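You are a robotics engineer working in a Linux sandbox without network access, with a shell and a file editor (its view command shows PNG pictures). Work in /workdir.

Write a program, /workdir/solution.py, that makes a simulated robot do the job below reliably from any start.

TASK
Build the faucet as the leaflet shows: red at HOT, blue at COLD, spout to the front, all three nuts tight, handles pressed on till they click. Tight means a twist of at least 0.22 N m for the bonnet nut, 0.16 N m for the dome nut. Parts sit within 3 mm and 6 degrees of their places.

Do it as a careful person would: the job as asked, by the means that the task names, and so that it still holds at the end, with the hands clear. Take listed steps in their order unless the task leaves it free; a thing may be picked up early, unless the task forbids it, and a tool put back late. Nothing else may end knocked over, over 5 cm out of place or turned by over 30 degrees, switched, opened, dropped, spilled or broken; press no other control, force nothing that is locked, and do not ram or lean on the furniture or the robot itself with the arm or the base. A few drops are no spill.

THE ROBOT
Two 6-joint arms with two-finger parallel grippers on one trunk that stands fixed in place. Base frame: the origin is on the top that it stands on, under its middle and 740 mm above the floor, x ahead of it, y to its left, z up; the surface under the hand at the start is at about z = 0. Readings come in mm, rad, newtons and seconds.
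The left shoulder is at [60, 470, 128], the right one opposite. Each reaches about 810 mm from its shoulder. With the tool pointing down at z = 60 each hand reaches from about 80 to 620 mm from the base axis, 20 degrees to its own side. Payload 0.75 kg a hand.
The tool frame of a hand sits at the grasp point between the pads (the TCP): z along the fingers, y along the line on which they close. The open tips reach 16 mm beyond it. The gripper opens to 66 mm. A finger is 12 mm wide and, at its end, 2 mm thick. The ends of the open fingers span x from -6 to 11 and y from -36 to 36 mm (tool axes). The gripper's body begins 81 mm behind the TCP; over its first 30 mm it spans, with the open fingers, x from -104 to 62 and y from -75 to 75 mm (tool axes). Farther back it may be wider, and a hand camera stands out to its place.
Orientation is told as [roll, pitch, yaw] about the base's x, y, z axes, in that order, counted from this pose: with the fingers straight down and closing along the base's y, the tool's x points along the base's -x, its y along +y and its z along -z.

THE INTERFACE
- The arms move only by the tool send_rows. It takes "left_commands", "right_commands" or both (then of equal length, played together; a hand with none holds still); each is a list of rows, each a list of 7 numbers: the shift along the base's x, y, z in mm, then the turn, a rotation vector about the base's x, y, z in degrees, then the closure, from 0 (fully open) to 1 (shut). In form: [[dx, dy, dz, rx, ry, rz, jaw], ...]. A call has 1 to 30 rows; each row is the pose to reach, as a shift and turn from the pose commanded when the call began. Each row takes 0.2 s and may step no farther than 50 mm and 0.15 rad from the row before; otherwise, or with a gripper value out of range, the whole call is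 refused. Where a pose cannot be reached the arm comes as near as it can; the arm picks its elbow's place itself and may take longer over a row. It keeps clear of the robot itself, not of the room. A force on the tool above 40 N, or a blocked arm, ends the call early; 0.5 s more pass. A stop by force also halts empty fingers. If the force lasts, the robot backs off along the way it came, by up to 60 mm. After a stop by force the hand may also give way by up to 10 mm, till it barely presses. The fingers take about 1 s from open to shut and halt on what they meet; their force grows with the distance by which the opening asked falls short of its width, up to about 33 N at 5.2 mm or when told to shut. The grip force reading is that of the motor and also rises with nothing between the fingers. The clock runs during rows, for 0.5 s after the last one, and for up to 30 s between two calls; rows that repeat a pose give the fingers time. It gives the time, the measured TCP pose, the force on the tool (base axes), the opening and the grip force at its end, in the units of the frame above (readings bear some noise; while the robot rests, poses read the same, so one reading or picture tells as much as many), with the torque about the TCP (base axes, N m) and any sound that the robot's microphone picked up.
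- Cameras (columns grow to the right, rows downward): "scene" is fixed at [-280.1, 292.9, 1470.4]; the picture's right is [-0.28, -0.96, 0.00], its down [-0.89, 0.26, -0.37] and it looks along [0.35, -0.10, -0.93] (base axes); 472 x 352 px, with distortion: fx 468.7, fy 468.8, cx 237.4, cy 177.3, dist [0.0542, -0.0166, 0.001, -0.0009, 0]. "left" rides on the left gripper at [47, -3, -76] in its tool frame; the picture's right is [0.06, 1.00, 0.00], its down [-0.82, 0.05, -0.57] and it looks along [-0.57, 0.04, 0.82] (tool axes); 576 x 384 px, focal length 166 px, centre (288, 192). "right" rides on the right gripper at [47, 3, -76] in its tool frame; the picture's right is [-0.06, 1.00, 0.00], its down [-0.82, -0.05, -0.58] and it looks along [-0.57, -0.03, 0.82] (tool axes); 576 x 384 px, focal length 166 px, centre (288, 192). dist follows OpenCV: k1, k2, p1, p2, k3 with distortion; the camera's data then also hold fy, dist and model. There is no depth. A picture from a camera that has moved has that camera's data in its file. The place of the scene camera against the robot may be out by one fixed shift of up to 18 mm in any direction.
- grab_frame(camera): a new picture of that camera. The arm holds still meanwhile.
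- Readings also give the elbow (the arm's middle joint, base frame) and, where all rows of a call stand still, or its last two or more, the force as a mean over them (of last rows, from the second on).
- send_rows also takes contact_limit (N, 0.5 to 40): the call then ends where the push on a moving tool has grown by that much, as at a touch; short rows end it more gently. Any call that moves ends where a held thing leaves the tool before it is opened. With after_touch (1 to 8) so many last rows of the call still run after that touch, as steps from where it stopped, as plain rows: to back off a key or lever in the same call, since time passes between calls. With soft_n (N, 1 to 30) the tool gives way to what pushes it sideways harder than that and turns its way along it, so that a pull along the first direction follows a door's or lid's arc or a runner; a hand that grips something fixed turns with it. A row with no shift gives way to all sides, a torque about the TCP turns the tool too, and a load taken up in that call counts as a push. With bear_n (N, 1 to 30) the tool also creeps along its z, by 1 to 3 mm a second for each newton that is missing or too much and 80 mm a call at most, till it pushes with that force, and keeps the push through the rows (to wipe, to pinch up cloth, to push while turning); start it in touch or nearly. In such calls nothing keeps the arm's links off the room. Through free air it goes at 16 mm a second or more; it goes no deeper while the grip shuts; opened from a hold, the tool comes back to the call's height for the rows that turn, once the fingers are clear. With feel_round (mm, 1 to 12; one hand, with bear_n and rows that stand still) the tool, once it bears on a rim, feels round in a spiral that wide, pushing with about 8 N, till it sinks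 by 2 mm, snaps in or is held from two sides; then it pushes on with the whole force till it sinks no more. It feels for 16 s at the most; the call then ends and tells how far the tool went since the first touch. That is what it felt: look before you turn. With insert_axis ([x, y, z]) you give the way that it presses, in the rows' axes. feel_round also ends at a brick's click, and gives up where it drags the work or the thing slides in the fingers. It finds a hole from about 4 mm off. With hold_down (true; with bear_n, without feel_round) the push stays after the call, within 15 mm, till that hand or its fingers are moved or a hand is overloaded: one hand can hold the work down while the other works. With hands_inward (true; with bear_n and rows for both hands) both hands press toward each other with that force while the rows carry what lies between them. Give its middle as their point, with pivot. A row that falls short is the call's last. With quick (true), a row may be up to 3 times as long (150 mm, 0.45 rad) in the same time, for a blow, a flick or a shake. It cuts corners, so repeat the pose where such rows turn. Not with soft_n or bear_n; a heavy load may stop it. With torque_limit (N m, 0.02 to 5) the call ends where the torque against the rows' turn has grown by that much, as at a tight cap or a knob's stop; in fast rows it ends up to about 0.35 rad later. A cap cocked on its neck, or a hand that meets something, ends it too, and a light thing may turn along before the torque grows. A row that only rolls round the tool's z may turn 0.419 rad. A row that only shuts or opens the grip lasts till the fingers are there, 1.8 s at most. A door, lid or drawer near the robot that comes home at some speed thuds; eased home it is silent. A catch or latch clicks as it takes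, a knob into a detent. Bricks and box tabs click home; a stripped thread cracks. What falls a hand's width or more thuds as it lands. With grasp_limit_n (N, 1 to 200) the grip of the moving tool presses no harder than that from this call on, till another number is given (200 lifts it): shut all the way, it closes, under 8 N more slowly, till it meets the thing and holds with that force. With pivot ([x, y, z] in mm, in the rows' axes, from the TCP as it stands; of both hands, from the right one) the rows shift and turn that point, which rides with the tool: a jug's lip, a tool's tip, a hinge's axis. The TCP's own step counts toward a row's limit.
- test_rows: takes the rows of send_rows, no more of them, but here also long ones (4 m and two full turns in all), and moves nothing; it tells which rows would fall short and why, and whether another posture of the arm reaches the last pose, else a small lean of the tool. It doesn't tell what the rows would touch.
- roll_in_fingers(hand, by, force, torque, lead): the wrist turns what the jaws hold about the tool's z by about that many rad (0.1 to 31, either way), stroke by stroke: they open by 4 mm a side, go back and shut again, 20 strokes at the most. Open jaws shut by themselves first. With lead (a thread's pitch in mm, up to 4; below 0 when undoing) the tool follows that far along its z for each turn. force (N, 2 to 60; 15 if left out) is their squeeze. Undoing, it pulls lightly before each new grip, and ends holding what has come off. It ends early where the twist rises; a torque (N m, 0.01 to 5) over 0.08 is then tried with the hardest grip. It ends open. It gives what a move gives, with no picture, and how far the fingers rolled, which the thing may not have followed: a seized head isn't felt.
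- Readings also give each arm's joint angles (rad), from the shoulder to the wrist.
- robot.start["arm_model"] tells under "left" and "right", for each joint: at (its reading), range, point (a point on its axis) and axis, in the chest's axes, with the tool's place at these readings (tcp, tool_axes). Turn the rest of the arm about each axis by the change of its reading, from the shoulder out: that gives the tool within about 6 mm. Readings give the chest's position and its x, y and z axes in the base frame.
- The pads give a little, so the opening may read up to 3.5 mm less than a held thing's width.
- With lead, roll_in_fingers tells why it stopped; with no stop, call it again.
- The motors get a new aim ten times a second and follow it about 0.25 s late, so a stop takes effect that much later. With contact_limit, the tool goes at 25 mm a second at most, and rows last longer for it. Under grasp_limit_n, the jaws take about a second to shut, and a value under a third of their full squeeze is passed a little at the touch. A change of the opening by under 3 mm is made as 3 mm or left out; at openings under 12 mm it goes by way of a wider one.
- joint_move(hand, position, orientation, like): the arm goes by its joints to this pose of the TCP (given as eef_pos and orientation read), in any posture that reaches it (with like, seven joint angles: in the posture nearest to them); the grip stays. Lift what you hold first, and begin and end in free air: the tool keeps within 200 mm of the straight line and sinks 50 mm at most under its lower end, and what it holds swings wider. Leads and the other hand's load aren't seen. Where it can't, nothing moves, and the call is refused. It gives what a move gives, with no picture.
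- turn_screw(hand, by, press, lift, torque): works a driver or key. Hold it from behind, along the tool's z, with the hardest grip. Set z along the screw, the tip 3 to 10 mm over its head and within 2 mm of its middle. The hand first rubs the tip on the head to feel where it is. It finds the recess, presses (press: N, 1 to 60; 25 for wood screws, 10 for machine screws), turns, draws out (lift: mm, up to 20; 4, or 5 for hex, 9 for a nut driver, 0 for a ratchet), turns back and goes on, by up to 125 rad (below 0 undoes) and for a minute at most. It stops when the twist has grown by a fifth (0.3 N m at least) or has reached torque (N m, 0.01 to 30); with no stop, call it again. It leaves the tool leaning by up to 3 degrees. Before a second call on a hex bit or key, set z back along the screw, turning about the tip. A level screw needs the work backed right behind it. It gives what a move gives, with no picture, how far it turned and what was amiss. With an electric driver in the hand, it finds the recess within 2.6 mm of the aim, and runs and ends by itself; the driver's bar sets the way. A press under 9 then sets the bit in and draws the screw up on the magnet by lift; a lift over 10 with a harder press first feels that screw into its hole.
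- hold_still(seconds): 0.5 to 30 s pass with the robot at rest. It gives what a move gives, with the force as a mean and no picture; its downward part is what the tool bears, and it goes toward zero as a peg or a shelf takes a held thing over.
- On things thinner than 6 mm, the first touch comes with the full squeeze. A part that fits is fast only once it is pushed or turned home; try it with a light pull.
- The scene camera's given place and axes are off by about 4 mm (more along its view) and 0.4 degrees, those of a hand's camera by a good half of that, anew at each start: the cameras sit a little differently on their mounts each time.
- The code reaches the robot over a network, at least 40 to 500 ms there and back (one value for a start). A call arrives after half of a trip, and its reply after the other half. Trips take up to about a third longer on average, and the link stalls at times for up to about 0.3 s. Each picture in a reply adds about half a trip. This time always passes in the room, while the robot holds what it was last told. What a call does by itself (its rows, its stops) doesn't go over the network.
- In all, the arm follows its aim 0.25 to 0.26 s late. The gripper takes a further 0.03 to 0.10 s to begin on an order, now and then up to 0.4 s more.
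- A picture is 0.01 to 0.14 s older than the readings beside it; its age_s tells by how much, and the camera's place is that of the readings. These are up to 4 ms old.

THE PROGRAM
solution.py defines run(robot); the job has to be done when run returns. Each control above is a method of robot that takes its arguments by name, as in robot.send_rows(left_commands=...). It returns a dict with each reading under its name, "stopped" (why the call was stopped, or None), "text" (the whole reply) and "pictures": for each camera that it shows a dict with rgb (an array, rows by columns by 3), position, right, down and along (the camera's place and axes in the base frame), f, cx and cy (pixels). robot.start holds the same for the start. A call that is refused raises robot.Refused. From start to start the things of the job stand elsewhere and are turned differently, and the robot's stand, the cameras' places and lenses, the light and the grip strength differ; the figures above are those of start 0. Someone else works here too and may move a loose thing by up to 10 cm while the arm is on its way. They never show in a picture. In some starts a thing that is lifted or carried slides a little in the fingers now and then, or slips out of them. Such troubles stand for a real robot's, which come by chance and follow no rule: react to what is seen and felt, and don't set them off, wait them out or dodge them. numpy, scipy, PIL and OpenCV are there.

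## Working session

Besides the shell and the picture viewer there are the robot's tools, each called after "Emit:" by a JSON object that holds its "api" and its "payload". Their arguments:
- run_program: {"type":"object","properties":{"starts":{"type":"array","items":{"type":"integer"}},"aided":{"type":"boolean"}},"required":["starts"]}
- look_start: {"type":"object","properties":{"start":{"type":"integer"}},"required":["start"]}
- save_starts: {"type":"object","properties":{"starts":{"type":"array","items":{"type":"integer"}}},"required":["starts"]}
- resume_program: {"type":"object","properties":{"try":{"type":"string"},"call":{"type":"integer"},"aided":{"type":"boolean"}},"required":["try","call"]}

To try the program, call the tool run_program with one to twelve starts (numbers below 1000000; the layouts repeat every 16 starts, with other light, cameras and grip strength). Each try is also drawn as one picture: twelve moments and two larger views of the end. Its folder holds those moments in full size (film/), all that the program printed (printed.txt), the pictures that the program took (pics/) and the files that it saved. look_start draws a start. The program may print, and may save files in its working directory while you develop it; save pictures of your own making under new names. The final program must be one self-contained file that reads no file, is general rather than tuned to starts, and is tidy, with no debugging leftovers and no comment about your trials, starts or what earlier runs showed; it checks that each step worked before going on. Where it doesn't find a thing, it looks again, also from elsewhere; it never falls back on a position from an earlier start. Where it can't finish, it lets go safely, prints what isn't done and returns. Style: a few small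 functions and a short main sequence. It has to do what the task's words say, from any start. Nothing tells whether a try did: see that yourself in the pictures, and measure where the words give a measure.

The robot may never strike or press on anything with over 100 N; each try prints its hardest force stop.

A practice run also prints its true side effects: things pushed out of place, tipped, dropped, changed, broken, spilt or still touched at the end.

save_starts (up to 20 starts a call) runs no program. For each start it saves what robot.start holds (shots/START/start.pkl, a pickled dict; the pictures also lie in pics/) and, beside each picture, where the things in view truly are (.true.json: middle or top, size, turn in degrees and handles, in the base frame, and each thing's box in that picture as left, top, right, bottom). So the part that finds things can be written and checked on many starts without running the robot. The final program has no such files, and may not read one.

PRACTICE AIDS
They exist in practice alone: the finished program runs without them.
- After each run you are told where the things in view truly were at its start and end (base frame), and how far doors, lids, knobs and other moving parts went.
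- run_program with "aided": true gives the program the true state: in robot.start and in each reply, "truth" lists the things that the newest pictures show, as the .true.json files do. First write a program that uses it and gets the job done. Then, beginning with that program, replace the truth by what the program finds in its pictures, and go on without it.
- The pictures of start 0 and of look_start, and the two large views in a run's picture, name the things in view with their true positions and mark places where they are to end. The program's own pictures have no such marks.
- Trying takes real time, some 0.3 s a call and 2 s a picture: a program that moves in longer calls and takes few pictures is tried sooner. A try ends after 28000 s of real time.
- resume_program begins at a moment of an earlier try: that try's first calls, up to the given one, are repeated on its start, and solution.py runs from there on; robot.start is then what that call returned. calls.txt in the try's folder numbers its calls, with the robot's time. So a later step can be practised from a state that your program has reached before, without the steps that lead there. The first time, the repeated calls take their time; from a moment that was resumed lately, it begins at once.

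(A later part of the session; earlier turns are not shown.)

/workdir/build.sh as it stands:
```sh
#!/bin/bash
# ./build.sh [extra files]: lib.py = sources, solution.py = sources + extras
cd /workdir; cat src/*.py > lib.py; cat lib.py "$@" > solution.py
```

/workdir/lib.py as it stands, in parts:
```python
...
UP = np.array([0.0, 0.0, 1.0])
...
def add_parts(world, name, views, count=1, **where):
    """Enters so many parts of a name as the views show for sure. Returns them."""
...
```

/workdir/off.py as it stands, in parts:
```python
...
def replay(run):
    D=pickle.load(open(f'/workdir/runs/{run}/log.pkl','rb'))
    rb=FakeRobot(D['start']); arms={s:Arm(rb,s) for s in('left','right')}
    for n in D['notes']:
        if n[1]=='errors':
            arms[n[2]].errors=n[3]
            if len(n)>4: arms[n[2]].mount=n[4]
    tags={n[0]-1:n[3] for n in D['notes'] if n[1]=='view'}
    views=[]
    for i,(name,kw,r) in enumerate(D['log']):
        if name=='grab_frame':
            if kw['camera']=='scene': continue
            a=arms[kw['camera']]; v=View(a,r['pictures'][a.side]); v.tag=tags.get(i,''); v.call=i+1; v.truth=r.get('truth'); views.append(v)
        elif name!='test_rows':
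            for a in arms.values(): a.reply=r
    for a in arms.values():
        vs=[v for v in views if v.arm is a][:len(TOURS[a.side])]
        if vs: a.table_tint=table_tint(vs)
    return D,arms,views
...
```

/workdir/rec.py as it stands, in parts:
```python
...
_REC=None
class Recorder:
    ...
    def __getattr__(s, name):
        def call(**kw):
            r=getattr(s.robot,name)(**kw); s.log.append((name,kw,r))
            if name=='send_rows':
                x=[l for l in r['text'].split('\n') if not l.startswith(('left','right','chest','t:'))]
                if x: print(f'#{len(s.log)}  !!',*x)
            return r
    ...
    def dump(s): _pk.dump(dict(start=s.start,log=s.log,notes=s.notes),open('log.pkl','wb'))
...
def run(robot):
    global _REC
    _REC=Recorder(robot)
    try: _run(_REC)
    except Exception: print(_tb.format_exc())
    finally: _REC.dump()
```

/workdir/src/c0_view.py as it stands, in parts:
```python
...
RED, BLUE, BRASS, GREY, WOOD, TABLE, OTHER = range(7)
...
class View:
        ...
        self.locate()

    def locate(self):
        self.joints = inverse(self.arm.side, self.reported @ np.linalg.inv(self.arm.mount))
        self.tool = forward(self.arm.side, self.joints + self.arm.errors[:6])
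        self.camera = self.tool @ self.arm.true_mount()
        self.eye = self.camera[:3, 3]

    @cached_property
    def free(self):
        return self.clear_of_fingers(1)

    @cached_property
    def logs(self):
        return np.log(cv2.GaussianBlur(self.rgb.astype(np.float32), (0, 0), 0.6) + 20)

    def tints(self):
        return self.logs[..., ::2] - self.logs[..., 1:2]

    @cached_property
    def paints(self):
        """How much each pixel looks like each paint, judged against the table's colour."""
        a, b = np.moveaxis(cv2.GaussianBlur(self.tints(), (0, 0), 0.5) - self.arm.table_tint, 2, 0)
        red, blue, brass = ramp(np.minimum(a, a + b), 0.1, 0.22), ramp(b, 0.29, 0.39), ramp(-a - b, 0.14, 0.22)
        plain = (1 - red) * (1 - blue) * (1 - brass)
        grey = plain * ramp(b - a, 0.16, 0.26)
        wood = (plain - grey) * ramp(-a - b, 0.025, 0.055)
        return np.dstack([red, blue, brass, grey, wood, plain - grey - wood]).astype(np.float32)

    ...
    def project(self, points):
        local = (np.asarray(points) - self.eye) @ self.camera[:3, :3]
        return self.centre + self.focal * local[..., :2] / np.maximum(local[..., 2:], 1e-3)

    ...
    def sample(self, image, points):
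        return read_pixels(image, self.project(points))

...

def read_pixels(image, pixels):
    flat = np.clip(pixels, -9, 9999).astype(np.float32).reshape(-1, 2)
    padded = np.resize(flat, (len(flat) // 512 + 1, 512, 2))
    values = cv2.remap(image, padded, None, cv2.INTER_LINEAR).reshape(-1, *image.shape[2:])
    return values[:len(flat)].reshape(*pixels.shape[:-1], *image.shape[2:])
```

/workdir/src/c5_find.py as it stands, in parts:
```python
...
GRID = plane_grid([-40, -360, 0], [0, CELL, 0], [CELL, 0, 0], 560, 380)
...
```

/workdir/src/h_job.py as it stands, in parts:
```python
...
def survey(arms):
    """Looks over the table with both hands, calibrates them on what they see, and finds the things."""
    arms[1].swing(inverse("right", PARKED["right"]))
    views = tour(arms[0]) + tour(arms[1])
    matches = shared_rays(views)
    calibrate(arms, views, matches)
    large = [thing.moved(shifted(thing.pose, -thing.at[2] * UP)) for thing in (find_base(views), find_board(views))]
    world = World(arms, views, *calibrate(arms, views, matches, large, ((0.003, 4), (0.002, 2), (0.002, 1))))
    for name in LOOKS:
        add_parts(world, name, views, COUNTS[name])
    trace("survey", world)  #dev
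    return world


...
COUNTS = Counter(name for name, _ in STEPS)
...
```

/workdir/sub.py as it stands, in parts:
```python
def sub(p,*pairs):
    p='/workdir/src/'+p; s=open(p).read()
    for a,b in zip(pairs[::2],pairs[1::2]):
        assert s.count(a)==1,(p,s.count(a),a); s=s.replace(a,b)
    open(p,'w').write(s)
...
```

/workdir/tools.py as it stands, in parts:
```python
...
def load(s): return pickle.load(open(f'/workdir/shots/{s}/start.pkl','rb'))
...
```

```bash
cd /workdir && cat src/c4_fit.py src/c5_find.py src/c7_world.py
```

```text
# ----------------------------------------------------------- model fitting

SIGHT_STEPS = np.geomspace(1.2, 130, 24)


@dataclass(eq=False)
class Thing:
    name: str
    pose: np.ndarray
    shape: Shape = None
    score: tuple = (0.0, 0.0)

    def __post_init__(self):
        self.shape = self.shape or SHAPES[self.name]

    @property
    def at(self):
        return self.pose[:3, 3]

    @property
    def axis(self):
        return self.pose[:3, 2]

    @property
    def middle(self):
        return apply(self.pose, self.shape.middle)

    def moved(self, pose):
        return Thing(self.name, pose, self.shape)

    def distance(self, points):
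        return self.shape.distance((points - self.at) @ self.pose[:3, :3])


def in_sight(view, points, things):
    """Which points the view shows, unhidden by the fingers or the things."""
    seen = view.sample(view.free, points) > 0
    for thing in things:
        rays = unit(view.eye - points)
        along = np.maximum(((thing.middle - points) * rays).sum(1), 0)
        near = seen & (np.linalg.norm(points + along[:, None] * rays - thing.middle, axis=1) < thing.shape.size)
        if near.any():
            depth = thing.distance(points[near, None] + rays[near, None] * SIGHT_STEPS[:, None])
            seen[near] = (depth.min(1) > -0.25) & (thing.distance(points[near]) > -0.4)
    return seen


def visible_edges(thing, view, others):
    step = np.clip(np.linalg.norm(thing.middle - view.eye) / 70, 1.2, 4)
    points, directions = thing.shape.edges(apply(np.linalg.inv(thing.pose), view.eye), step)
    seen = in_sight(view, apply(thing.pose, points), [thing, *others])
    return points[seen], directions[seen]


def edge_pixels(view, pose, points, directions):
    """Where edges lie in the picture, and their normals there."""
    pixels = view.project(apply(pose, points))
    return pixels, unit(view.project(apply(pose, points + 0.1 * directions)) - pixels)[:, ::-1] * [1, -1]


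def edge_strength(view, pixels, normals, offsets):
    """How clearly the picture has an edge with these normals, 0 to 1, at offsets along them."""
    slopes = read_pixels(view.slopes, pixels[:, None] + offsets[:, None] * normals[:, None])
    n = normals[:, None, None].astype(np.float32)
    across = ((slopes[..., :3] * n[..., 0] + slopes[..., 3:] * n[..., 1]) ** 2).sum(-1)
    strength = np.sqrt(np.maximum(across - 2 * ((slopes ** 2).sum(-1) - across), 0))
    return strength / (strength + 0.04)


def nearest_edges(view, pixels, normals, reach):
    """For each model point, the offset to the picture's best edge nearby, and that edge's strength."""
    offsets = np.arange(-2 * reach - 1, 2 * reach + 1.01, 0.5)
    strength = edge_strength(view, pixels, normals, offsets)
    before, here, after = strength[:, :-2], strength[:, 1:-1], strength[:, 2:]
    merit = here * ((here > before) & (here >= after)) * np.exp(-0.25 * (offsets[1:-1] / reach) ** 2)
    best = np.arange(len(pixels)), merit.argmax(1)
    refine = 0.25 * (after - before)[best] / np.maximum((2 * here - before - after)[best], 1e-4)
    return offsets[1:-1][best[1]] + np.clip(refine, -0.3, 0.3), merit[best]


def fit(thing, views, spread, others=(), pivot=None, reaches=(3, 2, 1.2, 0.8)):
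    """Moves a thing until its edges lie on those of the pictures.

    The spread tells how far it may shift along, and turn about, each axis of the pivot frame."""
    pivot = frame(thing.middle) if pivot is None else pivot
    basis = np.kron(np.eye(2), pivot[:3, :3]) * spread
    start, centre, x = thing, pivot[:3, 3], np.zeros(6)
    for reach in reaches:
        edges = [visible_edges(thing, view, others) for view in views]
        for _ in range(2):
            rows, misses, weights = [np.zeros((0, 6))], [[]], [[]]
            for view, (points, directions) in zip(views, edges):
                if len(points) > 5:
                    pixels, normals = edge_pixels(view, thing.pose, points, directions)
                    miss, weight = nearest_edges(view, pixels, normals, reach)
                    world = apply(thing.pose, points)
                    pull = np.column_stack([((view.project(world + 0.1 * e) - pixels) * normals).sum(1) * 10 for e in np.eye(3)])
                    rows.append(np.hstack([pull, np.cross(world - centre, pull)]) @ basis)
                    misses.append(miss)
                    weights.append(weight ** 2)
            rows, misses, weights = map(np.concatenate, (rows, misses, weights))
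            step = np.zeros(6)
            for _ in range(5):
                weighted = rows.T * weights / (1 + ((misses - rows @ step) / (0.5 * reach)) ** 2)
                step = np.linalg.solve(weighted @ rows + np.eye(6), weighted @ misses - x)
            x += step
            twist = basis @ x
            thing = start.moved(frame(centre + twist[:3], turn(twist[3:])) @ frame(-centre) @ start.pose)
    return thing


# ---------------------------------------------------------- finding things

CELL = 2.0
GRID = plane_grid([-40, -360, 0], [0, CELL, 0], [CELL, 0, 0], 560, 380)


def paint_map(views, height):
    """The paints that the views show on a level plane; the nearest view counts most."""
    points, total, weights = GRID + height * UP, 0, 1e-6
    for view in views:
        pixels = view.project(points)
        weight = read_pixels(view.free, pixels) * (4e4 / ((points - view.eye) ** 2).sum(-1)) ** 1.5
        total, weights = total + read_pixels(view.paints, pixels) * weight[..., None], weights + weight
    return (total / weights[..., None]).astype(np.float32)


level_map = lru_cache(12)(paint_map)


def disc(radius):
    size = 2 * int(radius / CELL) + 1
    return cv2.getStructuringElement(cv2.MORPH_ELLIPSE, (size, size))


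def patches(layer, radius):
    """Middles of the round patches in a map, the clearest first."""
    inner, outer = (cv2.filter2D(layer, -1, disc(r) / disc(r).sum()) for r in (radius, 1.42 * radius + 3))
    contrast = np.pad((inner - outer)[10:-10, 10:-10], 10)
    peaks = (contrast == cv2.dilate(contrast, disc(12))) & (contrast > 0.04)
    return GRID[peaks][np.argsort(-contrast[peaks])]


def painted_skin(shape, poses, count):
    """Points of the skin whose paint is known, in each pose, with their normals and paints."""
    painted = np.flatnonzero(shape.paints != OTHER)
    chosen = painted[(np.arange(count) * 0.618 % 1 * len(painted)).astype(int)]
    turned = np.swapaxes(poses[:, :3, :3], 1, 2)
    return shape.points[chosen] @ turned + poses[:, None, :3, 3], shape.normals[chosen] @ turned, shape.paints[chosen]


def paint_shown(view, points, normals, paints):
    """How large each skin point is in the view, and how much it has its paint. Chrome is grey where it mirrors the room."""
    pixels, rays = view.project(points), view.eye - points
    distance = np.linalg.norm(rays, axis=-1)
    facing = (rays * normals).sum(-1) / distance
    telling = (paints != CHROME) | (2 * facing * normals[..., 2] - rays[..., 2] / distance > 0.1)
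    size = np.maximum(facing, 0) * telling * read_pixels(view.free, pixels) / distance ** 2
    return size, read_pixels(view.paints, pixels)[:, np.arange(len(paints)), paints % 6]


def likeness(shape, poses, views, count):
    """For each pose, how much more of the shape's skin shows its own paint than does not."""
    skin = painted_skin(shape, poses, count)
    return sum((size * (shown - 0.4)).sum(1) for size, shown in (paint_shown(view, *skin) for view in views))


def likeliest(name, poses, views, count=200):
    poses = np.array(poses)
    chunks = np.array_split(poses, len(poses) // 500 + 1)
    return Thing(name, poses[np.argmax(np.concatenate([likeness(SHAPES[name], chunk, views, count) for chunk in chunks]))])


def rate(thing, views, others=()):
    """How clearly the views show the thing's edges and its paints, each from 0 to 1."""
    edges, paints = np.array([0, 1e-5]), np.array([0, 1e-5])
    skin = painted_skin(thing.shape, thing.pose[None], 400)
    for view in views:
        points, directions = visible_edges(thing, view, others)
        if len(points) > 5:
            strength = edge_strength(view, *edge_pixels(view, thing.pose, points, directions), np.array([-0.7, 0, 0.7]))
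            edges += np.array([strength.max(1).sum(), len(points)]) / np.sum((view.eye - thing.middle) ** 2)
        size, shown = paint_shown(view, *skin)
        size = size[0] * in_sight(view, skin[0][0] + 0.3 * skin[1][0], [thing, *others])
        paints += [size @ shown[0], size.sum()]
    return edges[0] / edges[1], paints[0] / paints[1]


def best_views(views, point, others=(), count=5):
    """The nearest views that have a point in sight."""
    seeing = [view for view in views if in_sight(view, np.array([point], float), others)[0]]
    return sorted(seeing, key=lambda view: np.linalg.norm(view.eye - point))[:count]


def spread_out(pose, reach, step, yaws):
    """The pose shifted over a square and turned by each of the yaws, in degrees."""
    shifts = np.arange(-reach, reach + 0.1, step)
    return [frame(pose[:3, 3] + [x, y, 0], turn_z(np.radians(yaw)) @ pose[:3, :3])
            for x in shifts for y in shifts for yaw in yaws]


def find_large(name, poses, views):
    thing = likeliest(name, poses, views)
    thing = likeliest(name, spread_out(thing.pose, 12, 4, (-4, -2, 0, 2, 4)), views, 600)
    return fit(thing, views, [8, 8, 1, 0, 0, 0.06], reaches=(4, 3, 2, 1.2))


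def find_base(views):
    seats = patches(paint_map(views, 72)[..., BRASS], 14)[:25]
    poses = [frame((a + b) / 2, turn_z(heading(b - a))) for a, b in itertools.combinations(seats, 2)
             if abs(np.linalg.norm(b - a) - 2 * SEAT_SPACING) < 16]
    if not poses:
        raise Trouble("the base is not in sight")
    base = find_large("base", poses, views)
    dots = apply(base.pose, [(x, y, 40) for y in (-42, 42) for x in (-124.7, 124.7)])
    shown = sum(view.sample(view.paints, dots) * in_sight(view, dots + UP, [base])[:, None] for view in views)
    if shown[0, RED] + shown[1, BLUE] < shown[3, RED] + shown[2, BLUE]:
        base = base.moved(base.pose @ frame(axes=turn_z(np.pi)))
    return base


def find_board(views):
    places = patches(paint_map(views, 12)[..., WOOD], 80)[:3]
    board = find_large("board", [p for at in places for p in spread_out(frame(at), 60, 20, range(0, 180, 10))], views)
    return max(board, board.moved(board.pose @ frame(axes=turn_z(np.pi))), key=lambda way: rate(Thing("fittings", way.pose), views)[0])


def find_leaflet(views):
    return find_large("leaflet", spread_out(frame((520, 170, 0), turn_y(np.radians(-62.5))), 120, 15, (-5, 0, 5)), views)


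@dataclass
class Look:
    """How a part shows from above in one of the ways it can rest."""
    paint: int
    spot: tuple
    radius: float
    yaws: int = 1
    lean: tuple = (0, 0, 0)


def cartridge_looks(paint):
    return [Look(paint, (0, 0, 26), 10), Look(paint, (0, 0, 16), 12, 24, (0, 104, 0)), Look(paint, (0, 0, 16), 12, 24, (0, 78, 0))]


def handle_looks(paint):
    return [Look(paint, (0, 0, 21), 26, 36), Look(paint, (0, 0, 16), 26, 36, (0, 180, 0))]


LOOKS = {
    "spout": [Look(GREY, (0, 0, 43), 19, 120), Look(GREY, (0, 0, 43), 19, 120, (0, 17, 0)),
              Look(GREY, (0, 0, 21), 20, 120, (90, 2.5, 0)), Look(GREY, (0, 0, 21), 20, 120, (-90, 2.5, 0))],
    "hot handle": handle_looks(RED),
    "cold handle": handle_looks(BLUE),
    "hot cartridge": cartridge_looks(RED),
    "cold cartridge": cartridge_looks(BLUE),
    "bonnet nut": [Look(BRASS, (0, 0, 14), 17), Look(BRASS, (0, 0, 2), 17, 1, (0, 180, 0))],
    "bearing ring": [Look(GREY, (0, 0, 4), 20)],
    "bell cover": [Look(GREY, (0, 0, 28), 19)],
    "dome nut": [Look(GREY, (0, 0, 18), 17), Look(GREY, (0, 0, 0), 19, 1, (0, 180, 0))],
}


# ------------------------------------------------------------------- world

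BOARD_TOP, CLUTTER_HEIGHT = 12.0, 105.0


class Hull:
    """A convex obstacle: what lies behind all of its planes, each given by a point and a normal."""

    def __init__(self, *planes):
        self.normals = unit(np.array([normal for _, normal in planes], float))
        self.levels = np.array([np.dot(point, normal) for (point, _), normal in zip(planes, self.normals)])

    def distance(self, points):
        return (points @ self.normals.T - self.levels).max(-1)


class Clutter:
    """Unknown things on the table, taken as columns over their footprints."""

    def __init__(self, footprint):
        inside, outside = (cv2.distanceTransform(m, cv2.DIST_L2, 5) for m in (footprint, 1 - footprint))
        self.field = CELL * (outside - inside)

    def distance(self, points):
        row, column = (np.clip((points[..., k] - GRID[0, 0, k]) / CELL + 0.5, 0, self.field.shape[k] - 1).astype(int) for k in (0, 1))
        return np.maximum(self.field[row, column], points[..., 2] - CLUTTER_HEIGHT)


def robot_body():
    foot = Shape(Lathe([(0, 0, OTHER), (105, 0, OTHER), (105, 10, OTHER), (68, 10, OTHER), (68, 85, OTHER),
                        (50, 85, OTHER), (50, 170, OTHER), (0, 170, OTHER)]))
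    mast = Shape(rod((0, 0, 0), (0, 0, 35), 50, OTHER), rod((0, 0, 0), (0, 0, 105), 40, OTHER),
                 rod((0, 0, 90), (-80, -10, 550), 28, OTHER))
    return [Thing("mast", np.eye(4), mast)] + [Thing("foot", frame(at * [1, 1, 0]), foot) for at in SHOULDERS.values()]


def leaflet_stand(leaflet):
    """The space under the leaflet and its back leaf."""
    across, normal = leaflet.pose[:3, 1], leaflet.axis
    ridge = apply(leaflet.pose, [297, 0, 0])
    return Hull((ridge, normal), (ridge, unit(normal * [-1, -1, 0]) + [0, 0, 0.2]), (ridge, UP),
                (ridge + 212 * across, across), (ridge - 212 * across, -across))


def bare_map(views):
    """Where some view shows bare table or wood."""
    shown = [view.sample(view.paints[..., WOOD:].sum(-1) * view.free, GRID) for view in views]
    return np.max([cv2.blur(layer, (5, 5)) for layer in shown], axis=0) > 0.8


def find_wall(bare):
    """The wall along the table's left edge, if there is one within reach."""
    rows = (GRID[:, 0, 0] > 200) & (GRID[:, 0, 0] < 560)
    x, y = GRID[rows, 0, 0], (bare[rows] * GRID[rows, :, 1]).max(1) + 3
    slope = np.median((y[60:] - y[:-60]) / (x[60:] - x[:-60]))
    return Hull(((0, np.median(y - slope * x), 0), (slope, -1, 0)))


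class World:
    """What is known of the table and the things on it."""

    def __init__(self, arms, views, base, board):
        self.arms, self.base, self.board, self.leaflet = arms, base, board, find_leaflet(views)
        self.fittings, self.loose, self.mounted = Thing("fittings", board.pose), [], []
        self.absent, self.last_seen = [], {}
        bare = bare_map(views)
        self.fixed, self.body = [find_wall(bare), leaflet_stand(self.leaflet)], robot_body()
        known = self.depth(GRID + 5 * UP) < 15
        footprint = ~bare & ~known & (paint_map(views, 0)[..., WOOD:].sum(-1) < 0.5)
        self.fixed.append(Clutter(cv2.morphologyEx(footprint.astype(np.uint8), cv2.MORPH_OPEN, disc(16))))

    @property
    def things(self):
        things = self.base, self.board, self.fittings, self.leaflet, *self.loose, *self.mounted
        return [thing for thing in things if thing not in self.absent]

    def without(self, *things):
        """The world as it would be with some things taken away."""
        other = copy.copy(self)
        other.absent = [*self.absent, *things]
        return other

    def holding(self, part):
        """The world as it would be with a part added."""
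        other = copy.copy(self)
        other.loose = [*self.loose, part]
        return other

    def place_base(self, base):
        """Takes a new pose of the base, with all that is on it."""
        change = base.pose @ np.linalg.inv(self.base.pose)
        for thing in (self.base, *self.mounted):
            thing.pose = change @ thing.pose

    def depth(self, points):
        """Distances of points from all that stands on the table, as far as they are small."""
        depth = np.min([obstacle.distance(points) for obstacle in self.fixed], axis=0)
        for thing in (*self.body, *self.things):
            near = np.sum((points - thing.middle) ** 2, axis=-1) < (thing.shape.size + 65) ** 2
            depth[near] = np.minimum(depth[near], thing.distance(points[near]))
        return depth

    def apart(self, points):
        """Distances of points from the loose parts, as seen from above."""
        skins = [apply(part.pose, part.shape.points)[:, :2] for part in self.loose]
        return KDTree(np.concatenate([[(1e4, 0)], *skins])).query(points[..., :2])[0]

    def floors(self, name, points):
        """The heights at which a part may rest, each with a mask of the points where it may."""
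        outside = self.board.distance(points * [1, 1, 0] + 6 * UP)
        floors = [(0.0, outside > -5), (BOARD_TOP, outside < 12)]
        floors += [(top, self.base.distance(points * [1, 1, 0] + (top - 10) * UP) < 0) for top in (40.0, 60.0) if name != "spout"]
        return floors + [(BOARD_TOP + 8, outside < 0)] * (name == "bearing ring")

    def candidates(self, name, views, near=None, reach=np.inf):
        """The ways in which a part may be lying about, each fitted to the views, the best first."""
        found = []
        for look in LOOKS[name]:
            axes = Rotation.from_euler("xyz", look.lean, degrees=True).as_matrix()
            lift = axes[2] @ look.spot - (SHAPES[name].points @ axes[2]).min()
            for k, (floor, _) in enumerate(self.floors(name, GRID[0, :1])):
                spots = patches(level_map(tuple(views), 5 * round((floor + lift) / 5))[..., look.paint], look.radius)
                spots = spots[self.floors(name, spots)[k][1]] + (floor + lift) * UP
                if near is not None:
                    spots = spots[np.linalg.norm((spots - near)[:, :2], axis=1) < reach]
                room = np.minimum(self.depth(spots) - min(lift, look.radius) / 2, self.apart(spots) - 0.7 * look.radius)
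                for spot in spots[room > 0][:6]:
                    poses = [frame(spot, turn_z(2 * np.pi * n / look.yaws) @ axes) @ frame(-np.array(look.spot))
                             for n in range(look.yaws)]
                    found += self.try_poses(name, look, poses, best_views(views, spot, self.things))
        return sorted(found, key=lambda thing: -np.prod(thing.score))

    def try_poses(self, name, look, poses, views):
        if look.yaws > 1:
            skins = painted_skin(SHAPES[name], np.array(poses), 60)[0]
            poses = [pose for pose, depth in zip(poses, self.depth(skins)) if np.percentile(depth, 15) > -5]
        if not poses or not views:
            return []
        thing = likeliest(name, poses, views)
        thing = likeliest(name, spread_out(thing.pose, 6, 3, (-3, 0, 3) if look.yaws > 1 else (0,)), views, 400)
        tilt = 0.1 if look.lean[1] % 180 else 0
        thing = fit(thing, views, [3, 3, 0.3 + 15 * tilt, tilt, tilt, 0.1 * (look.yaws > 1)], self.things)
        thing.score = rate(thing, views, self.things)
        return [thing]
```

```bash
cd /workdir && cat sub.py && grep -n "\.paints\|\.slopes\|\.logs\|level_map\|tints()" src/*.py | grep -v "shape.paints\|self.paints =" ; ls runs/017_start5/pics | sed -n '1,8p;100,104p'; cat runs/017_start5/pics/$(ls runs/017_start5/pics | grep json | sed -n 30p); sed -n 1,30p src/a_geometry.py
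```

```text
def sub(p,*pairs):
    p='/workdir/src/'+p; s=open(p).read()
    for a,b in zip(pairs[::2],pairs[1::2]):
        assert s.count(a)==1,(p,s.count(a),a); s=s.replace(a,b)
    open(p,'w').write(s)
def cut(p,start,end,new):
    p='/workdir/src/'+p; s=open(p).read(); a=s.index(start); b=s.index(end,a+1) if end else len(s)
    open(p,'w').write(s[:a]+new+s[b:])
src/c0_view.py:37:        return self.logs[..., ::2] - self.logs[..., 1:2]
src/c0_view.py:42:        a, b = np.moveaxis(cv2.GaussianBlur(self.tints(), (0, 0), 0.5) - self.arm.table_tint, 2, 0)
src/c0_view.py:51:        return np.dstack([cv2.Scharr(self.logs, -1, *order, scale=1 / 32) for order in ((1, 0), (0, 1))])
src/c1_shapes.py:39:                sharp = before @ after < 0.75 or self.paints[k - 1] != self.paints[k]
src/c1_shapes.py:55:        for corner, side, normal, paint in zip(*(a[self.real] for a in (self.corners, self.sides, self.normals, self.paints))):
src/c4_fit.py:63:    slopes = read_pixels(view.slopes, pixels[:, None] + offsets[:, None] * normals[:, None])
src/c5_find.py:13:        total, weights = total + read_pixels(view.paints, pixels) * weight[..., None], weights + weight
src/c5_find.py:17:level_map = lru_cache(12)(paint_map)
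src/c5_find.py:48:    return size, read_pixels(view.paints, pixels)[:, np.arange(len(paints)), paints % 6]
src/c5_find.py:105:    shown = sum(view.sample(view.paints, dots) * in_sight(view, dots + UP, [base])[:, None] for view in views)
src/c7_world.py:47:    shown = [view.sample(view.paints[..., WOOD:].sum(-1) * view.free, GRID) for view in views]
src/c7_world.py:122:                spots = patches(level_map(tuple(views), 5 * round((floor + lift) / 5))[..., look.paint], look.radius)
src/d_tour.py:26:    tints = np.concatenate([view.sample(view.tints(), grid[view.sample(view.free, grid) > 0]) for view in views])
000_left.json
000_left.png
000_right.json
000_right.png
000_scene.json
000_scene.png
003_left.json
003_left.png
187_left.png
192_left.json
192_left.png
206_left.json
206_left.png
{"position": [291.7, 156.0, 132.6], "right": [0.0561, -0.9983, 0.0125], "down": [-0.7999, -0.0374, 0.599], "along": [-0.5976, -0.0435, -0.8006], "f": 165.8, "cx": 288.0, "cy": 192.0, "age_s": 0.116}"""Builds the kitchen faucet of the leaflet with two arms and their hand cameras.

Lengths are in mm, angles in rad, poses are 4 x 4 matrices in the robot's base frame.
"""
import copy
import itertools
from collections import Counter
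from dataclasses import dataclass
from functools import cached_property, lru_cache

import cv2
import numpy as np
from scipy.optimize import least_squares
from scipy.spatial import KDTree
from scipy.spatial.transform import Rotation

UP = np.array([0.0, 0.0, 1.0])
DOWN = np.diag([-1.0, 1.0, -1.0])


class Trouble(Exception):
    """A step did not work as planned."""


class Lost(Exception):
    """The job cannot go on."""


# ---------------------------------------------------------------- geometry
```

```bash
cd /workdir && cat > /tmp/e.py <<'E'
from sub import *
sub('c0_view.py',
'''    @cached_property
    def logs(self):
        return np.log(cv2.GaussianBlur(self.rgb.astype(np.float32), (0, 0), 0.6) + 20)

    def tints(self):
        return self.logs[..., ::2] - self.logs[..., 1:2]
''','''    def logs(self):
        return np.log(cv2.GaussianBlur(self.rgb.astype(np.float32), (0, 0), 0.6) + 20)

    def tints(self):
        logs = self.logs()
        return logs[..., ::2] - logs[..., 1:2]
''',
'return np.dstack([red, blue, brass, grey, wood, plain - grey - wood]).astype(np.float32)','return packed([red, blue, brass, grey, wood, plain - grey - wood])',
'''        return np.dstack([cv2.Scharr(self.logs, -1, *order, scale=1 / 32) for order in ((1, 0), (0, 1))])''',
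'''        logs = self.logs()
        return packed([cv2.Scharr(logs, -1, *order, scale=1 / 32) for order in ((1, 0), (0, 1))])''',
'''def read_pixels(image, pixels):''','''def packed(layers):
    """Layers of a picture in fixed point, which read_pixels undoes."""
    return (np.dstack(layers) * 8192).astype(np.int16)


def read_pixels(image, pixels):''',
'''    return values[:len(flat)].reshape(*pixels.shape[:-1], *image.shape[2:])''',
'''    values = values[:len(flat)].reshape(*pixels.shape[:-1], *image.shape[2:])
    return values / np.float32(8192) if image.dtype == np.int16 else values''')
sub('c5_find.py',
'''    points, total, weights = GRID + height * UP, 0, 1e-6
    for view in views:
        pixels = view.project(points)
        weight = read_pixels(view.free, pixels) * (4e4 / ((points - view.eye) ** 2).sum(-1)) ** 1.5
        total, weights = total + read_pixels(view.paints, pixels) * weight[..., None], weights + weight
    return (total / weights[..., None]).astype(np.float32)


level_map = lru_cache(12)(paint_map)
''','''    strips = []
    for points in np.array_split(GRID + height * UP, 20):
        total, weights = 0, 1e-6
        for view in views:
            pixels = view.project(points)
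            weight = read_pixels(view.free, pixels) * (4e4 / ((points - view.eye) ** 2).sum(-1)) ** 1.5
            total, weights = total + read_pixels(view.paints, pixels) * weight[..., None], weights + weight
        strips.append((total / weights[..., None]).astype(np.float16))
    return np.concatenate(strips)


level_map = lru_cache(8)(paint_map)
''',
'cv2.filter2D(layer, -1, disc','cv2.filter2D(layer.astype(np.float32), -1, disc',
'len(poses) // 500 + 1','len(poses) * count // 20000 + 1')
sub('c7_world.py','''    shown = [view.sample(view.paints[..., WOOD:].sum(-1) * view.free, GRID) for view in views]
    return np.max([cv2.blur(layer, (5, 5)) for layer in shown], axis=0) > 0.8''',
'''    shown = (view.sample(view.paints[..., WOOD:] * view.free[..., None], GRID).sum(-1) for view in views)
    return np.any([cv2.blur(layer, (5, 5)) > 0.8 for layer in shown], axis=0)''')
sub('h_job.py','''        add_parts(world, name, views, COUNTS[name])
''','''        add_parts(world, name, views, COUNTS[name])
    level_map.cache_clear()
''')
E
./py /tmp/e.py && ./build.sh rec.py && ./py /tmp/mem.py; ls runs/017_start5/pics/*.png | wc -l; grep -c grab runs/017_start5/calls.txt; ls runs/017_start5/pics | tail -3
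```

```text
py peak MB 12 now 12 cpu 0.0
import peak MB 109 now 106 cpu 0.4
replay peak MB 129 now 129 cpu 0.5
rays peak MB 218 now 186 cpu 4.1
cal peak MB 218 now 206 cpu 5.2
base peak MB 255 now 255 cpu 6.3
board peak MB 256 now 256 cpu 7.8
cal2 peak MB 256 now 256 cpu 9.1
world peak MB 265 now 257 cpu 10.4
spout peak MB 265 now 264 cpu 18.4
hot handle peak MB 271 now 271 cpu 21.0
cold handle peak MB 271 now 271 cpu 21.9
hot cartridge peak MB 271 now 271 cpu 23.9
cold cartridge peak MB 271 now 271 cpu 24.8
bonnet nut peak MB 271 now 271 cpu 26.6
bearing ring peak MB 271 now 271 cpu 28.7
bell cover peak MB 271 now 271 cpu 30.9
dome nut peak MB 271 now 271 cpu 33.9
149
146
988_right.png
995_right.json
995_right.png
```

```bash
cd /workdir && python3 - <<'E'
s=open('rec.py').read()
s=s.replace("r=getattr(s.robot,name)(**kw); s.log.append((name,kw,r))","r=getattr(s.robot,name)(**kw); s.log.append((name,kw,{**r,'pictures':{k:{**p,'rgb':None} for k,p in r.get('pictures',{}).items()}}))")
s=s.replace("    finally: _REC.dump()","    finally:\n        import resource; print('peak MB',resource.getrusage(0).ru_maxrss//1024,'cpu %.0f'%_time.process_time()); _REC.dump()")
open('rec.py','w').write(s)
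s=open('off.py').read()
s=s.replace("    views=[]\n    for i,(name,kw,r)","    views=[]; files=iter(sorted((p for p in glob.glob(f'/workdir/runs/{run}/pics/*.png') if int(p.split('/')[-1].split('_')[0])>0),key=lambda p:int(p.split('/')[-1].split('_')[0])))\n    for i,(name,kw,r)")
s=s.replace("        if name=='grab_frame':\n","        if name=='grab_frame':\n            p=r['pictures'][kw['camera']]\n            if p['rgb'] is None: p['rgb']=np.ascontiguousarray(cv2.imread(next(files))[...,::-1])\n")
open('off.py','w').write(s)
E
cat > /tmp/t.py <<'E'
from off import *
D=pickle.load(open('runs/017_start5/log.pkl','rb'))
print([ (n,list(r.get('pictures',{}))) for n,k,r in D['log'][:6]])
files=sorted((p for p in glob.glob(f'/workdir/runs/017_start5/pics/*.png') if int(p.split('/')[-1].split('_')[0])>0),key=lambda p:int(p.split('/')[-1].split('_')[0]))
G=[r['pictures'][k['camera']]['rgb'] for n,k,r in D['log'] if n=='grab_frame']
print(len(files),len(G),max(np.abs(cv2.imread(f)[...,::-1].astype(int)-g).max() for f,g in zip(files,G)))
E
./py /tmp/t.py; ./build.sh rec.py; timeout 500 ./py mock.py 5 2>&1 | tail -3
```

```text
[('send_rows', []), ('send_rows', []), ('grab_frame', ['left']), ('send_rows', []), ('grab_frame', ['left']), ('send_rows', [])]
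146 146 0
drag The faucet is built.
peak MB 214 cpu 24
5 sim 994 calls 485 pics 107 cpu 24
```

Emit:
{"api": "run_program", "payload": {"starts": [32,34,36,38,39,41,46,47,33,40,42,44], "aided": true}}

```text
start 32: the program ran to its end; ended at 317 s after 157 calls; force stops 1, the hardest at 40 N; side effects: none; picture: runs/019_start32/film.png
truly, at the start (base frame, mm): faucet base middle [120.0, 200.0, 63.0], turned 90.0 degrees; hot cartridge middle [197.0, 444.0, 24.0], turned 103.0 degrees; bell cover middle [280.0, 123.0, 14.0], turned 150.0 degrees; cold cartridge middle [267.0, 229.0, 24.0], turned -117.0 degrees; bell cover middle [363.0, 165.0, 14.0], turned -69.0 degrees; bearing ring middle [230.0, 490.0, 22.0], turned -102.0 degrees; swivel spout middle [338.0, 621.0, 16.0], turned -175.0 degrees; bonnet nut middle [144.0, -8.0, 8.0], turned -96.0 degrees; hot handle middle [449.0, -138.0, 13.0], turned -71.0 degrees; bonnet nut middle [337.0, -152.0, 8.0], turned -121.0 degrees; cold handle middle [355.0, -31.0, 13.0], turned -9.0 degrees; dome nut middle [534.0, -36.0, 11.0], turned -76.0 degrees; slotted lid middle [409.0, -513.0, 13.0], turned -88.0 degrees; mesh lid middle [409.0, -423.0, 13.0], turned -87.0 degrees; small-parts cup middle [389.0, -330.0, 50.0], turned -92.0 degrees; carrier frame middle [259.0, -550.0, 18.0], turned -90.0 degrees
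truly, at the end (base frame, mm): faucet base middle [120.0, 200.0, 63.0], turned 90.0 degrees; hot cartridge middle [197.0, 444.0, 24.0], turned 103.0 degrees; bell cover middle [280.0, 123.0, 14.0], turned 150.0 degrees; cold cartridge middle [267.0, 229.0, 24.0], turned -117.0 degrees; bell cover middle [363.0, 165.0, 14.0], turned -69.0 degrees; bearing ring middle [295.0, 481.0, 22.0], turned -101.0 degrees; swivel spout middle [338.0, 621.0, 16.0], turned -175.0 degrees; bonnet nut middle [144.0, -8.0, 8.0], turned -96.0 degrees; hot handle middle [449.0, -138.0, 13.0], turned -71.0 degrees; bonnet nut middle [337.0, -152.0, 8.0], turned -121.0 degrees; cold handle middle [355.0, -31.0, 13.0], turned -9.0 degrees; dome nut middle [534.0, -36.0, 11.0], turned -76.0 degrees; faucet parts board middle [391.0, 499.0, 25.0], turned -100.0 degrees; small-parts cup middle [389.0, -330.0, 50.0], turned -92.0 degrees; faucet leaflet middle [618.0, 239.0, 133.0], turned -91.0 degrees; mesh lid middle [409.0, -423.0, 13.0], turned -87.0 degrees
 0.7] Tz 0.03 q6 -0.98 gap 0.0
Mishap with the hot cartridge: the fingers do not hold it

#109 move: hot cartridge left cost 3.8 at [200.6 443.7  39. ] to [118.   98.7  60. ] tilts 0 0 cpu 57
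#111 loose: hot cartridge [200.4 443.4   0. ] tilt 0 yaw 0.0 score 0.76/0.61 true-seen [-3.4  0.6 -0.5] foot 0 tilt 0 yaw 103
#113 loose: hot cartridge [200.1 443.6  -0. ] tilt 0 yaw 0.0 score 0.79/0.59 true-seen [-3.1  0.4 -0.5] foot 0 tilt 0 yaw 103
#119 shut: [200.7 444.1  84.9] miss [ 0.5  0.5 45.9] F [ 3.3  0.9 -0.9] Tz 0.03 q6 -0.98 gap 0.0
Mishap with the hot cartridge: the fingers do not hold it

#126 move: hot cartridge left cost 3.8 at [200.6 443.8  39. ] to [118.   98.7  60. ] tilts 0 0 cpu 60
#128 loose: hot cartridge [200.4 443.7   0. ] tilt 0 yaw 0.0 score 0.77/0.64 true-seen [-3.4  0.3 -0.5] foot 0 tilt 0 yaw 103
#130 loose: hot cartridge [200.4 443.7  -0. ] tilt 0 yaw 0.0 score 0.80/0.61 true-seen [-3.4  0.3 -0.5] foot 0 tilt 0 yaw 103
#136 shut: [199.6 444.2  84.5] miss [-0.8  0.5 45.6] F [ 3.7  0.4 -1. ] Tz 0.03 q6 -0.97 gap 0.0
Mishap with the hot cartridge: the fingers do not hold it

#143 move: hot cartridge left cost 3.8 at [200.5 443.6  39. ] to [118.   98.7  60. ] tilts 0 0 cpu 63
#145 loose: hot cartridge [200.3 443.5   0. ] tilt 0 yaw 0.0 score 0.78/0.67 true-seen [-3.2  0.5 -0.5] foot 0 tilt 0 yaw 103
#147 loose: hot cartridge [200.2 443.5   0. ] tilt 0 yaw 0.0 score 0.81/0.60 true-seen [-3.2  0.5 -0.5] foot 0 tilt 0 yaw 103
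#153 shut: [199.1 444.6  85.4] miss [-1.1  1.1 46.3] F [ 0.6 -0.6 -0.5] Tz 0.00 q6 -0.98 gap 0.0
Mishap with the hot cartridge: the fingers do not hold it
Not done: the hot cartridge could not be fitted
#157  !! stops so far: 1, the hardest at 40 N stopped in row 7 (left hand): the force on the tool passed its limit at 40 N (the readings are from after the stop); the commanded pose is now the measured one
Traceback (most recent call last):
  File "solution.py", line 1919, in run
    try: _run(_REC)
         ~~~~^^^^^^
  File "solution.py", line 1872, in run
    park(world, arm)
    ~~~~^^^^^^^^^^^^
  File "solution.py", line 1380, in park
    must(arm.follow(plan_path(world, arm, PARKED[arm.side])))
    ~~~~^^^^^^^^^^^^^^^^^^^^^^^^^^^^^^^^^^^^^^^^^^^^^^^^^^^^^
  File "solution.py", line 1375, in must
    raise Trouble(stop)
<run_path>.Trouble: stopped in row 7 (left hand): the force on the tool passed its limit at 40 N (the readings are from after the stop); the commanded pose is now the measured one

peak MB 294 cpu 63

start 34: the program ran to its end; ended at 1383 s after 717 calls; force stops 1, the hardest at 41 N; side effects: none; picture: runs/019_start34/film.png
truly, at the start (base frame, mm): faucet base middle [113.0, 257.0, 63.0], turned 5.0 degrees; hot cartridge middle [204.0, 410.0, 36.0], turned 32.0 degrees; bell cover middle [270.0, 87.0, 14.0], turned 142.0 degrees; cold cartridge middle [481.0, 107.0, 24.0], turned 55.0 degrees; bell cover middle [171.0, 122.0, 14.0], turned 149.0 degrees; bearing ring middle [253.0, 403.0, 22.0], turned -96.0 degrees; swivel spout middle [339.0, 366.0, 39.0], turned 8.0 degrees; bonnet nut middle [338.0, -38.0, 8.0], turned 94.0 degrees; hot handle middle [451.0, -159.0, 13.0], turned -70.0 degrees; bonnet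 nut middle [136.0, -145.0, 8.0], turned 35.0 degrees; cold handle middle [428.0, -22.0, 13.0], turned -55.0 degrees; dome nut middle [543.0, -69.0, 11.0], turned -81.0 degrees; small-parts cup middle [389.0, -380.0, 50.0], turned -92.0 degrees; mesh lid middle [409.0, -473.0, 13.0], turned -87.0 degrees; slotted lid middle [409.0, -563.0, 13.0], turned -88.0 degrees; cutlery cup middle [249.0, -380.0, 50.0], turned -88.0 degrees
truly, at the end (base frame, mm): faucet base middle [113.0, 266.0, 63.0], turned 5.0 degrees; bell cover middle [215.0, 275.0, 74.0], turned 28.0 degrees; bell cover middle [12.0, 258.0, 74.0], turned -9.0 degrees; bearing ring middle [113.0, 267.0, 68.0], turned -164.0 degrees; swivel spout middle [122.0, 175.0, 113.0], turned 6.0 degrees; hot handle middle [11.0, 258.0, 105.0], turned 10.0 degrees; cold handle middle [214.0, 275.0, 105.0], turned 96.0 degrees; dome nut middle [113.0, 266.0, 125.0], turned -30.0 degrees; small-parts cup middle [389.0, -380.0, 50.0], turned -92.0 degrees; cutlery cup middle [249.0, -380.0, 50.0], turned -88.0 degrees; faucet parts board middle [342.0, 439.0, 25.0], turned -97.0 degrees; mesh lid middle [409.0, -473.0, 13.0], turned -87.0 degrees; cutlery cup middle [389.0, -282.0, 50.0], turned -93.0 degrees; cutlery cup middle [249.0, -282.0, 50.0], turned -89.0 degrees; slotted lid middle [409.0, -563.0, 13.0], turned -88.0 degrees; carrier frame middle [259.0, -600.0, 18.0], turned -90.0 degrees
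#697 lower: [216.7 273.3 124.5] miss [-0.6 -0.4  0.8] F [ 0.5 -2.6  3.4] Tz 0.01 q6 -0.22 gap 23.3
#698  !! stops so far: 1, the hardest at 41 N
#698 lower: [216.9 273.2 122.2] miss [-0.4 -0.5  2.5] F [ 0.6 -1.2 12.2] Tz 0.00 q6 -0.22 gap 23.3
#699 base: base [112.8 266.6  -0.2] tilt 0 yaw 5.6 score 0.80/0.91 true-seen [  0.2  -0.6 -19.3] foot 0 tilt 0 yaw 5
#699 held: cold handle [213.7 275.8  94. ] tilt 0 yaw -84.2 score 0.83/0.88 hand [ 0.8 -0.4 28.5] true-seen [ 0.4 -0.8 -1. ] foot 92 tilt 1 yaw 95
#699 offset: [-0.2 -0.7  2.1]
#700  !! stops so far: 1, the hardest at 41 N
#701  !! stops so far: 1, the hardest at 41 N
#702  !! stops so far: 1, the hardest at 41 N
#703  !! stops so far: 1, the hardest at 41 N
#704 base: base [113.3 265.6  -0.6] tilt 0 yaw 5.3 score 0.76/0.78 true-seen [ -0.3   0.4 -18.9] foot 0 tilt 0 yaw 5
#704 inspect: cold handle [214.5 275.   92.4] tilt 0 yaw -83.8 score 0.83/0.88 true-seen [-0.5  0.   0.6] foot 93 tilt 0 yaw 96
#705  !! stops so far: 1, the hardest at 41 N
#706  !! stops so far: 1, the hardest at 41 N
#707  !! stops so far: 1, the hardest at 41 N
#707 press: [216.4 274.6 138.4] miss [ 0.2  1.3 -0. ] F [-0.2 -1.5  2.4] Tz 0.02 q6 -0.11 gap 5.2
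#708  !! stops so far: 1, the hardest at 41 N
#708 press: [215.5 273.4 135. ] miss [-0.8  0.2 -0.4] F [ 1.4 -1.6  2.8] Tz -0.02 q6 -0.11 gap 5.2
#709  !! stops so far: 1, the hardest at 41 N
#709 press: [215.7 273.  134.6] miss [-0.6 -0.2  2.2] F [-1.5  2.7 13.7] Tz 0.03 q6 -0.11 gap 5.5
#710  !! stops so far: 1, the hardest at 41 N
#710 press: [215.9 273.1 134.5] miss [-0.4 -0.2  5.1] F [-2.6  4.  21.3] Tz 0.03 q6 -0.11 gap 5.5
#711  !! heard: snap stops so far: 1, the hardest at 41 N
#711 press: [215.7 273.6 133.5] miss [-0.6  0.3  7.1] F [-5.1  6.4 29.7] Tz 0.05 q6 -0.11 gap 5.5
#712  !! stops so far: 1, the hardest at 41 N
#713  !! stops so far: 1, the hardest at 41 N
#714 base: base [113.3 265.4  -0.5] tilt 0 yaw 5.4 score 0.77/0.80 true-seen [ -0.3   0.6 -19. ] foot 0 tilt 0 yaw 5
#714 inspect: cold handle [213.7 275.5  93.9] tilt 1 yaw -84.7 score 0.82/0.88 true-seen [ 0.4 -0.6 -1.9] foot 92 tilt 0 yaw 96
#715  !! stops so far: 1, the hardest at 41 N
#716 base: base [113.8 265.3  -0.9] tilt 0 yaw 5.4 score 0.73/0.88 true-seen [ -0.8   0.7 -18.6] foot 0 tilt 0 yaw 5
#716 inspect: spout [113.4 265.4  70.1] tilt 1 yaw -83.0 score 0.74/0.90 true-seen [-2.2  0.1 -0.7] foot 63 tilt 2 yaw 6
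The faucet is built.
#717  !! stops so far: 1, the hardest at 41 N
peak MB 272 cpu 114

start 36: the program ran to its end; ended at 1433 s after 724 calls; force stops 0; side effects: none; picture: runs/019_start36/film.png
truly, at the start (base frame, mm): faucet base middle [330.0, 147.0, 63.0], turned -96.0 degrees; hot cartridge middle [170.0, 150.0, 24.0], turned -38.0 degrees; bell cover middle [457.0, 190.0, 14.0], turned -5.0 degrees; cold cartridge middle [338.0, 313.0, 9.0], turned -109.0 degrees; bell cover middle [190.0, 13.0, 14.0], turned -44.0 degrees; bearing ring middle [273.0, 372.0, 22.0], turned -75.0 degrees; swivel spout middle [350.0, 470.0, 57.0], turned -75.0 degrees; bonnet nut middle [319.0, -42.0, 8.0], turned -94.0 degrees; hot handle middle [294.0, -157.0, 13.0], turned -76.0 degrees; bonnet nut middle [196.0, -77.0, 8.0], turned -60.0 degrees; cold handle middle [455.0, -56.0, 13.0], turned -111.0 degrees; dome nut middle [488.0, -141.0, 11.0], turned -117.0 degrees; small-parts cup middle [389.0, -380.0, 50.0], turned -92.0 degrees; mesh lid middle [409.0, -473.0, 13.0], turned -87.0 degrees; slotted lid middle [409.0, -563.0, 13.0], turned -88.0 degrees; cutlery cup middle [249.0, -380.0, 50.0], turned -88.0 degrees
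truly, at the end (base frame, mm): faucet base middle [317.0, 151.0, 63.0], turned -98.0 degrees; bell cover middle [329.0, 251.0, 74.0], turned -71.0 degrees; bell cover middle [303.0, 50.0, 74.0], turned -4.0 degrees; bearing ring middle [318.0, 151.0, 68.0], turned -97.0 degrees; swivel spout middle [226.0, 163.0, 113.0], turned -98.0 degrees; hot handle middle [330.0, 252.0, 105.0], turned -97.0 degrees; cold handle middle [304.0, 50.0, 105.0], turned -95.0 degrees; dome nut middle [317.0, 151.0, 125.0], turned 108.0 degrees; small-parts cup middle [389.0, -380.0, 50.0], turned -92.0 degrees; cutlery cup middle [249.0, -380.0, 50.0], turned -88.0 degrees; faucet parts board middle [351.0, 429.0, 25.0], turned -75.0 degrees; mesh lid middle [409.0, -473.0, 13.0], turned -87.0 degrees; cutlery cup middle [389.0, -282.0, 50.0], turned -93.0 degrees; cutlery cup middle [249.0, -282.0, 50.0], turned -89.0 degrees; slotted lid middle [409.0, -563.0, 13.0], turned -88.0 degrees; carrier frame middle [259.0, -600.0, 18.0], turned -90.0 degrees
 Tz -0.05 q6 -2.59 gap 26.6
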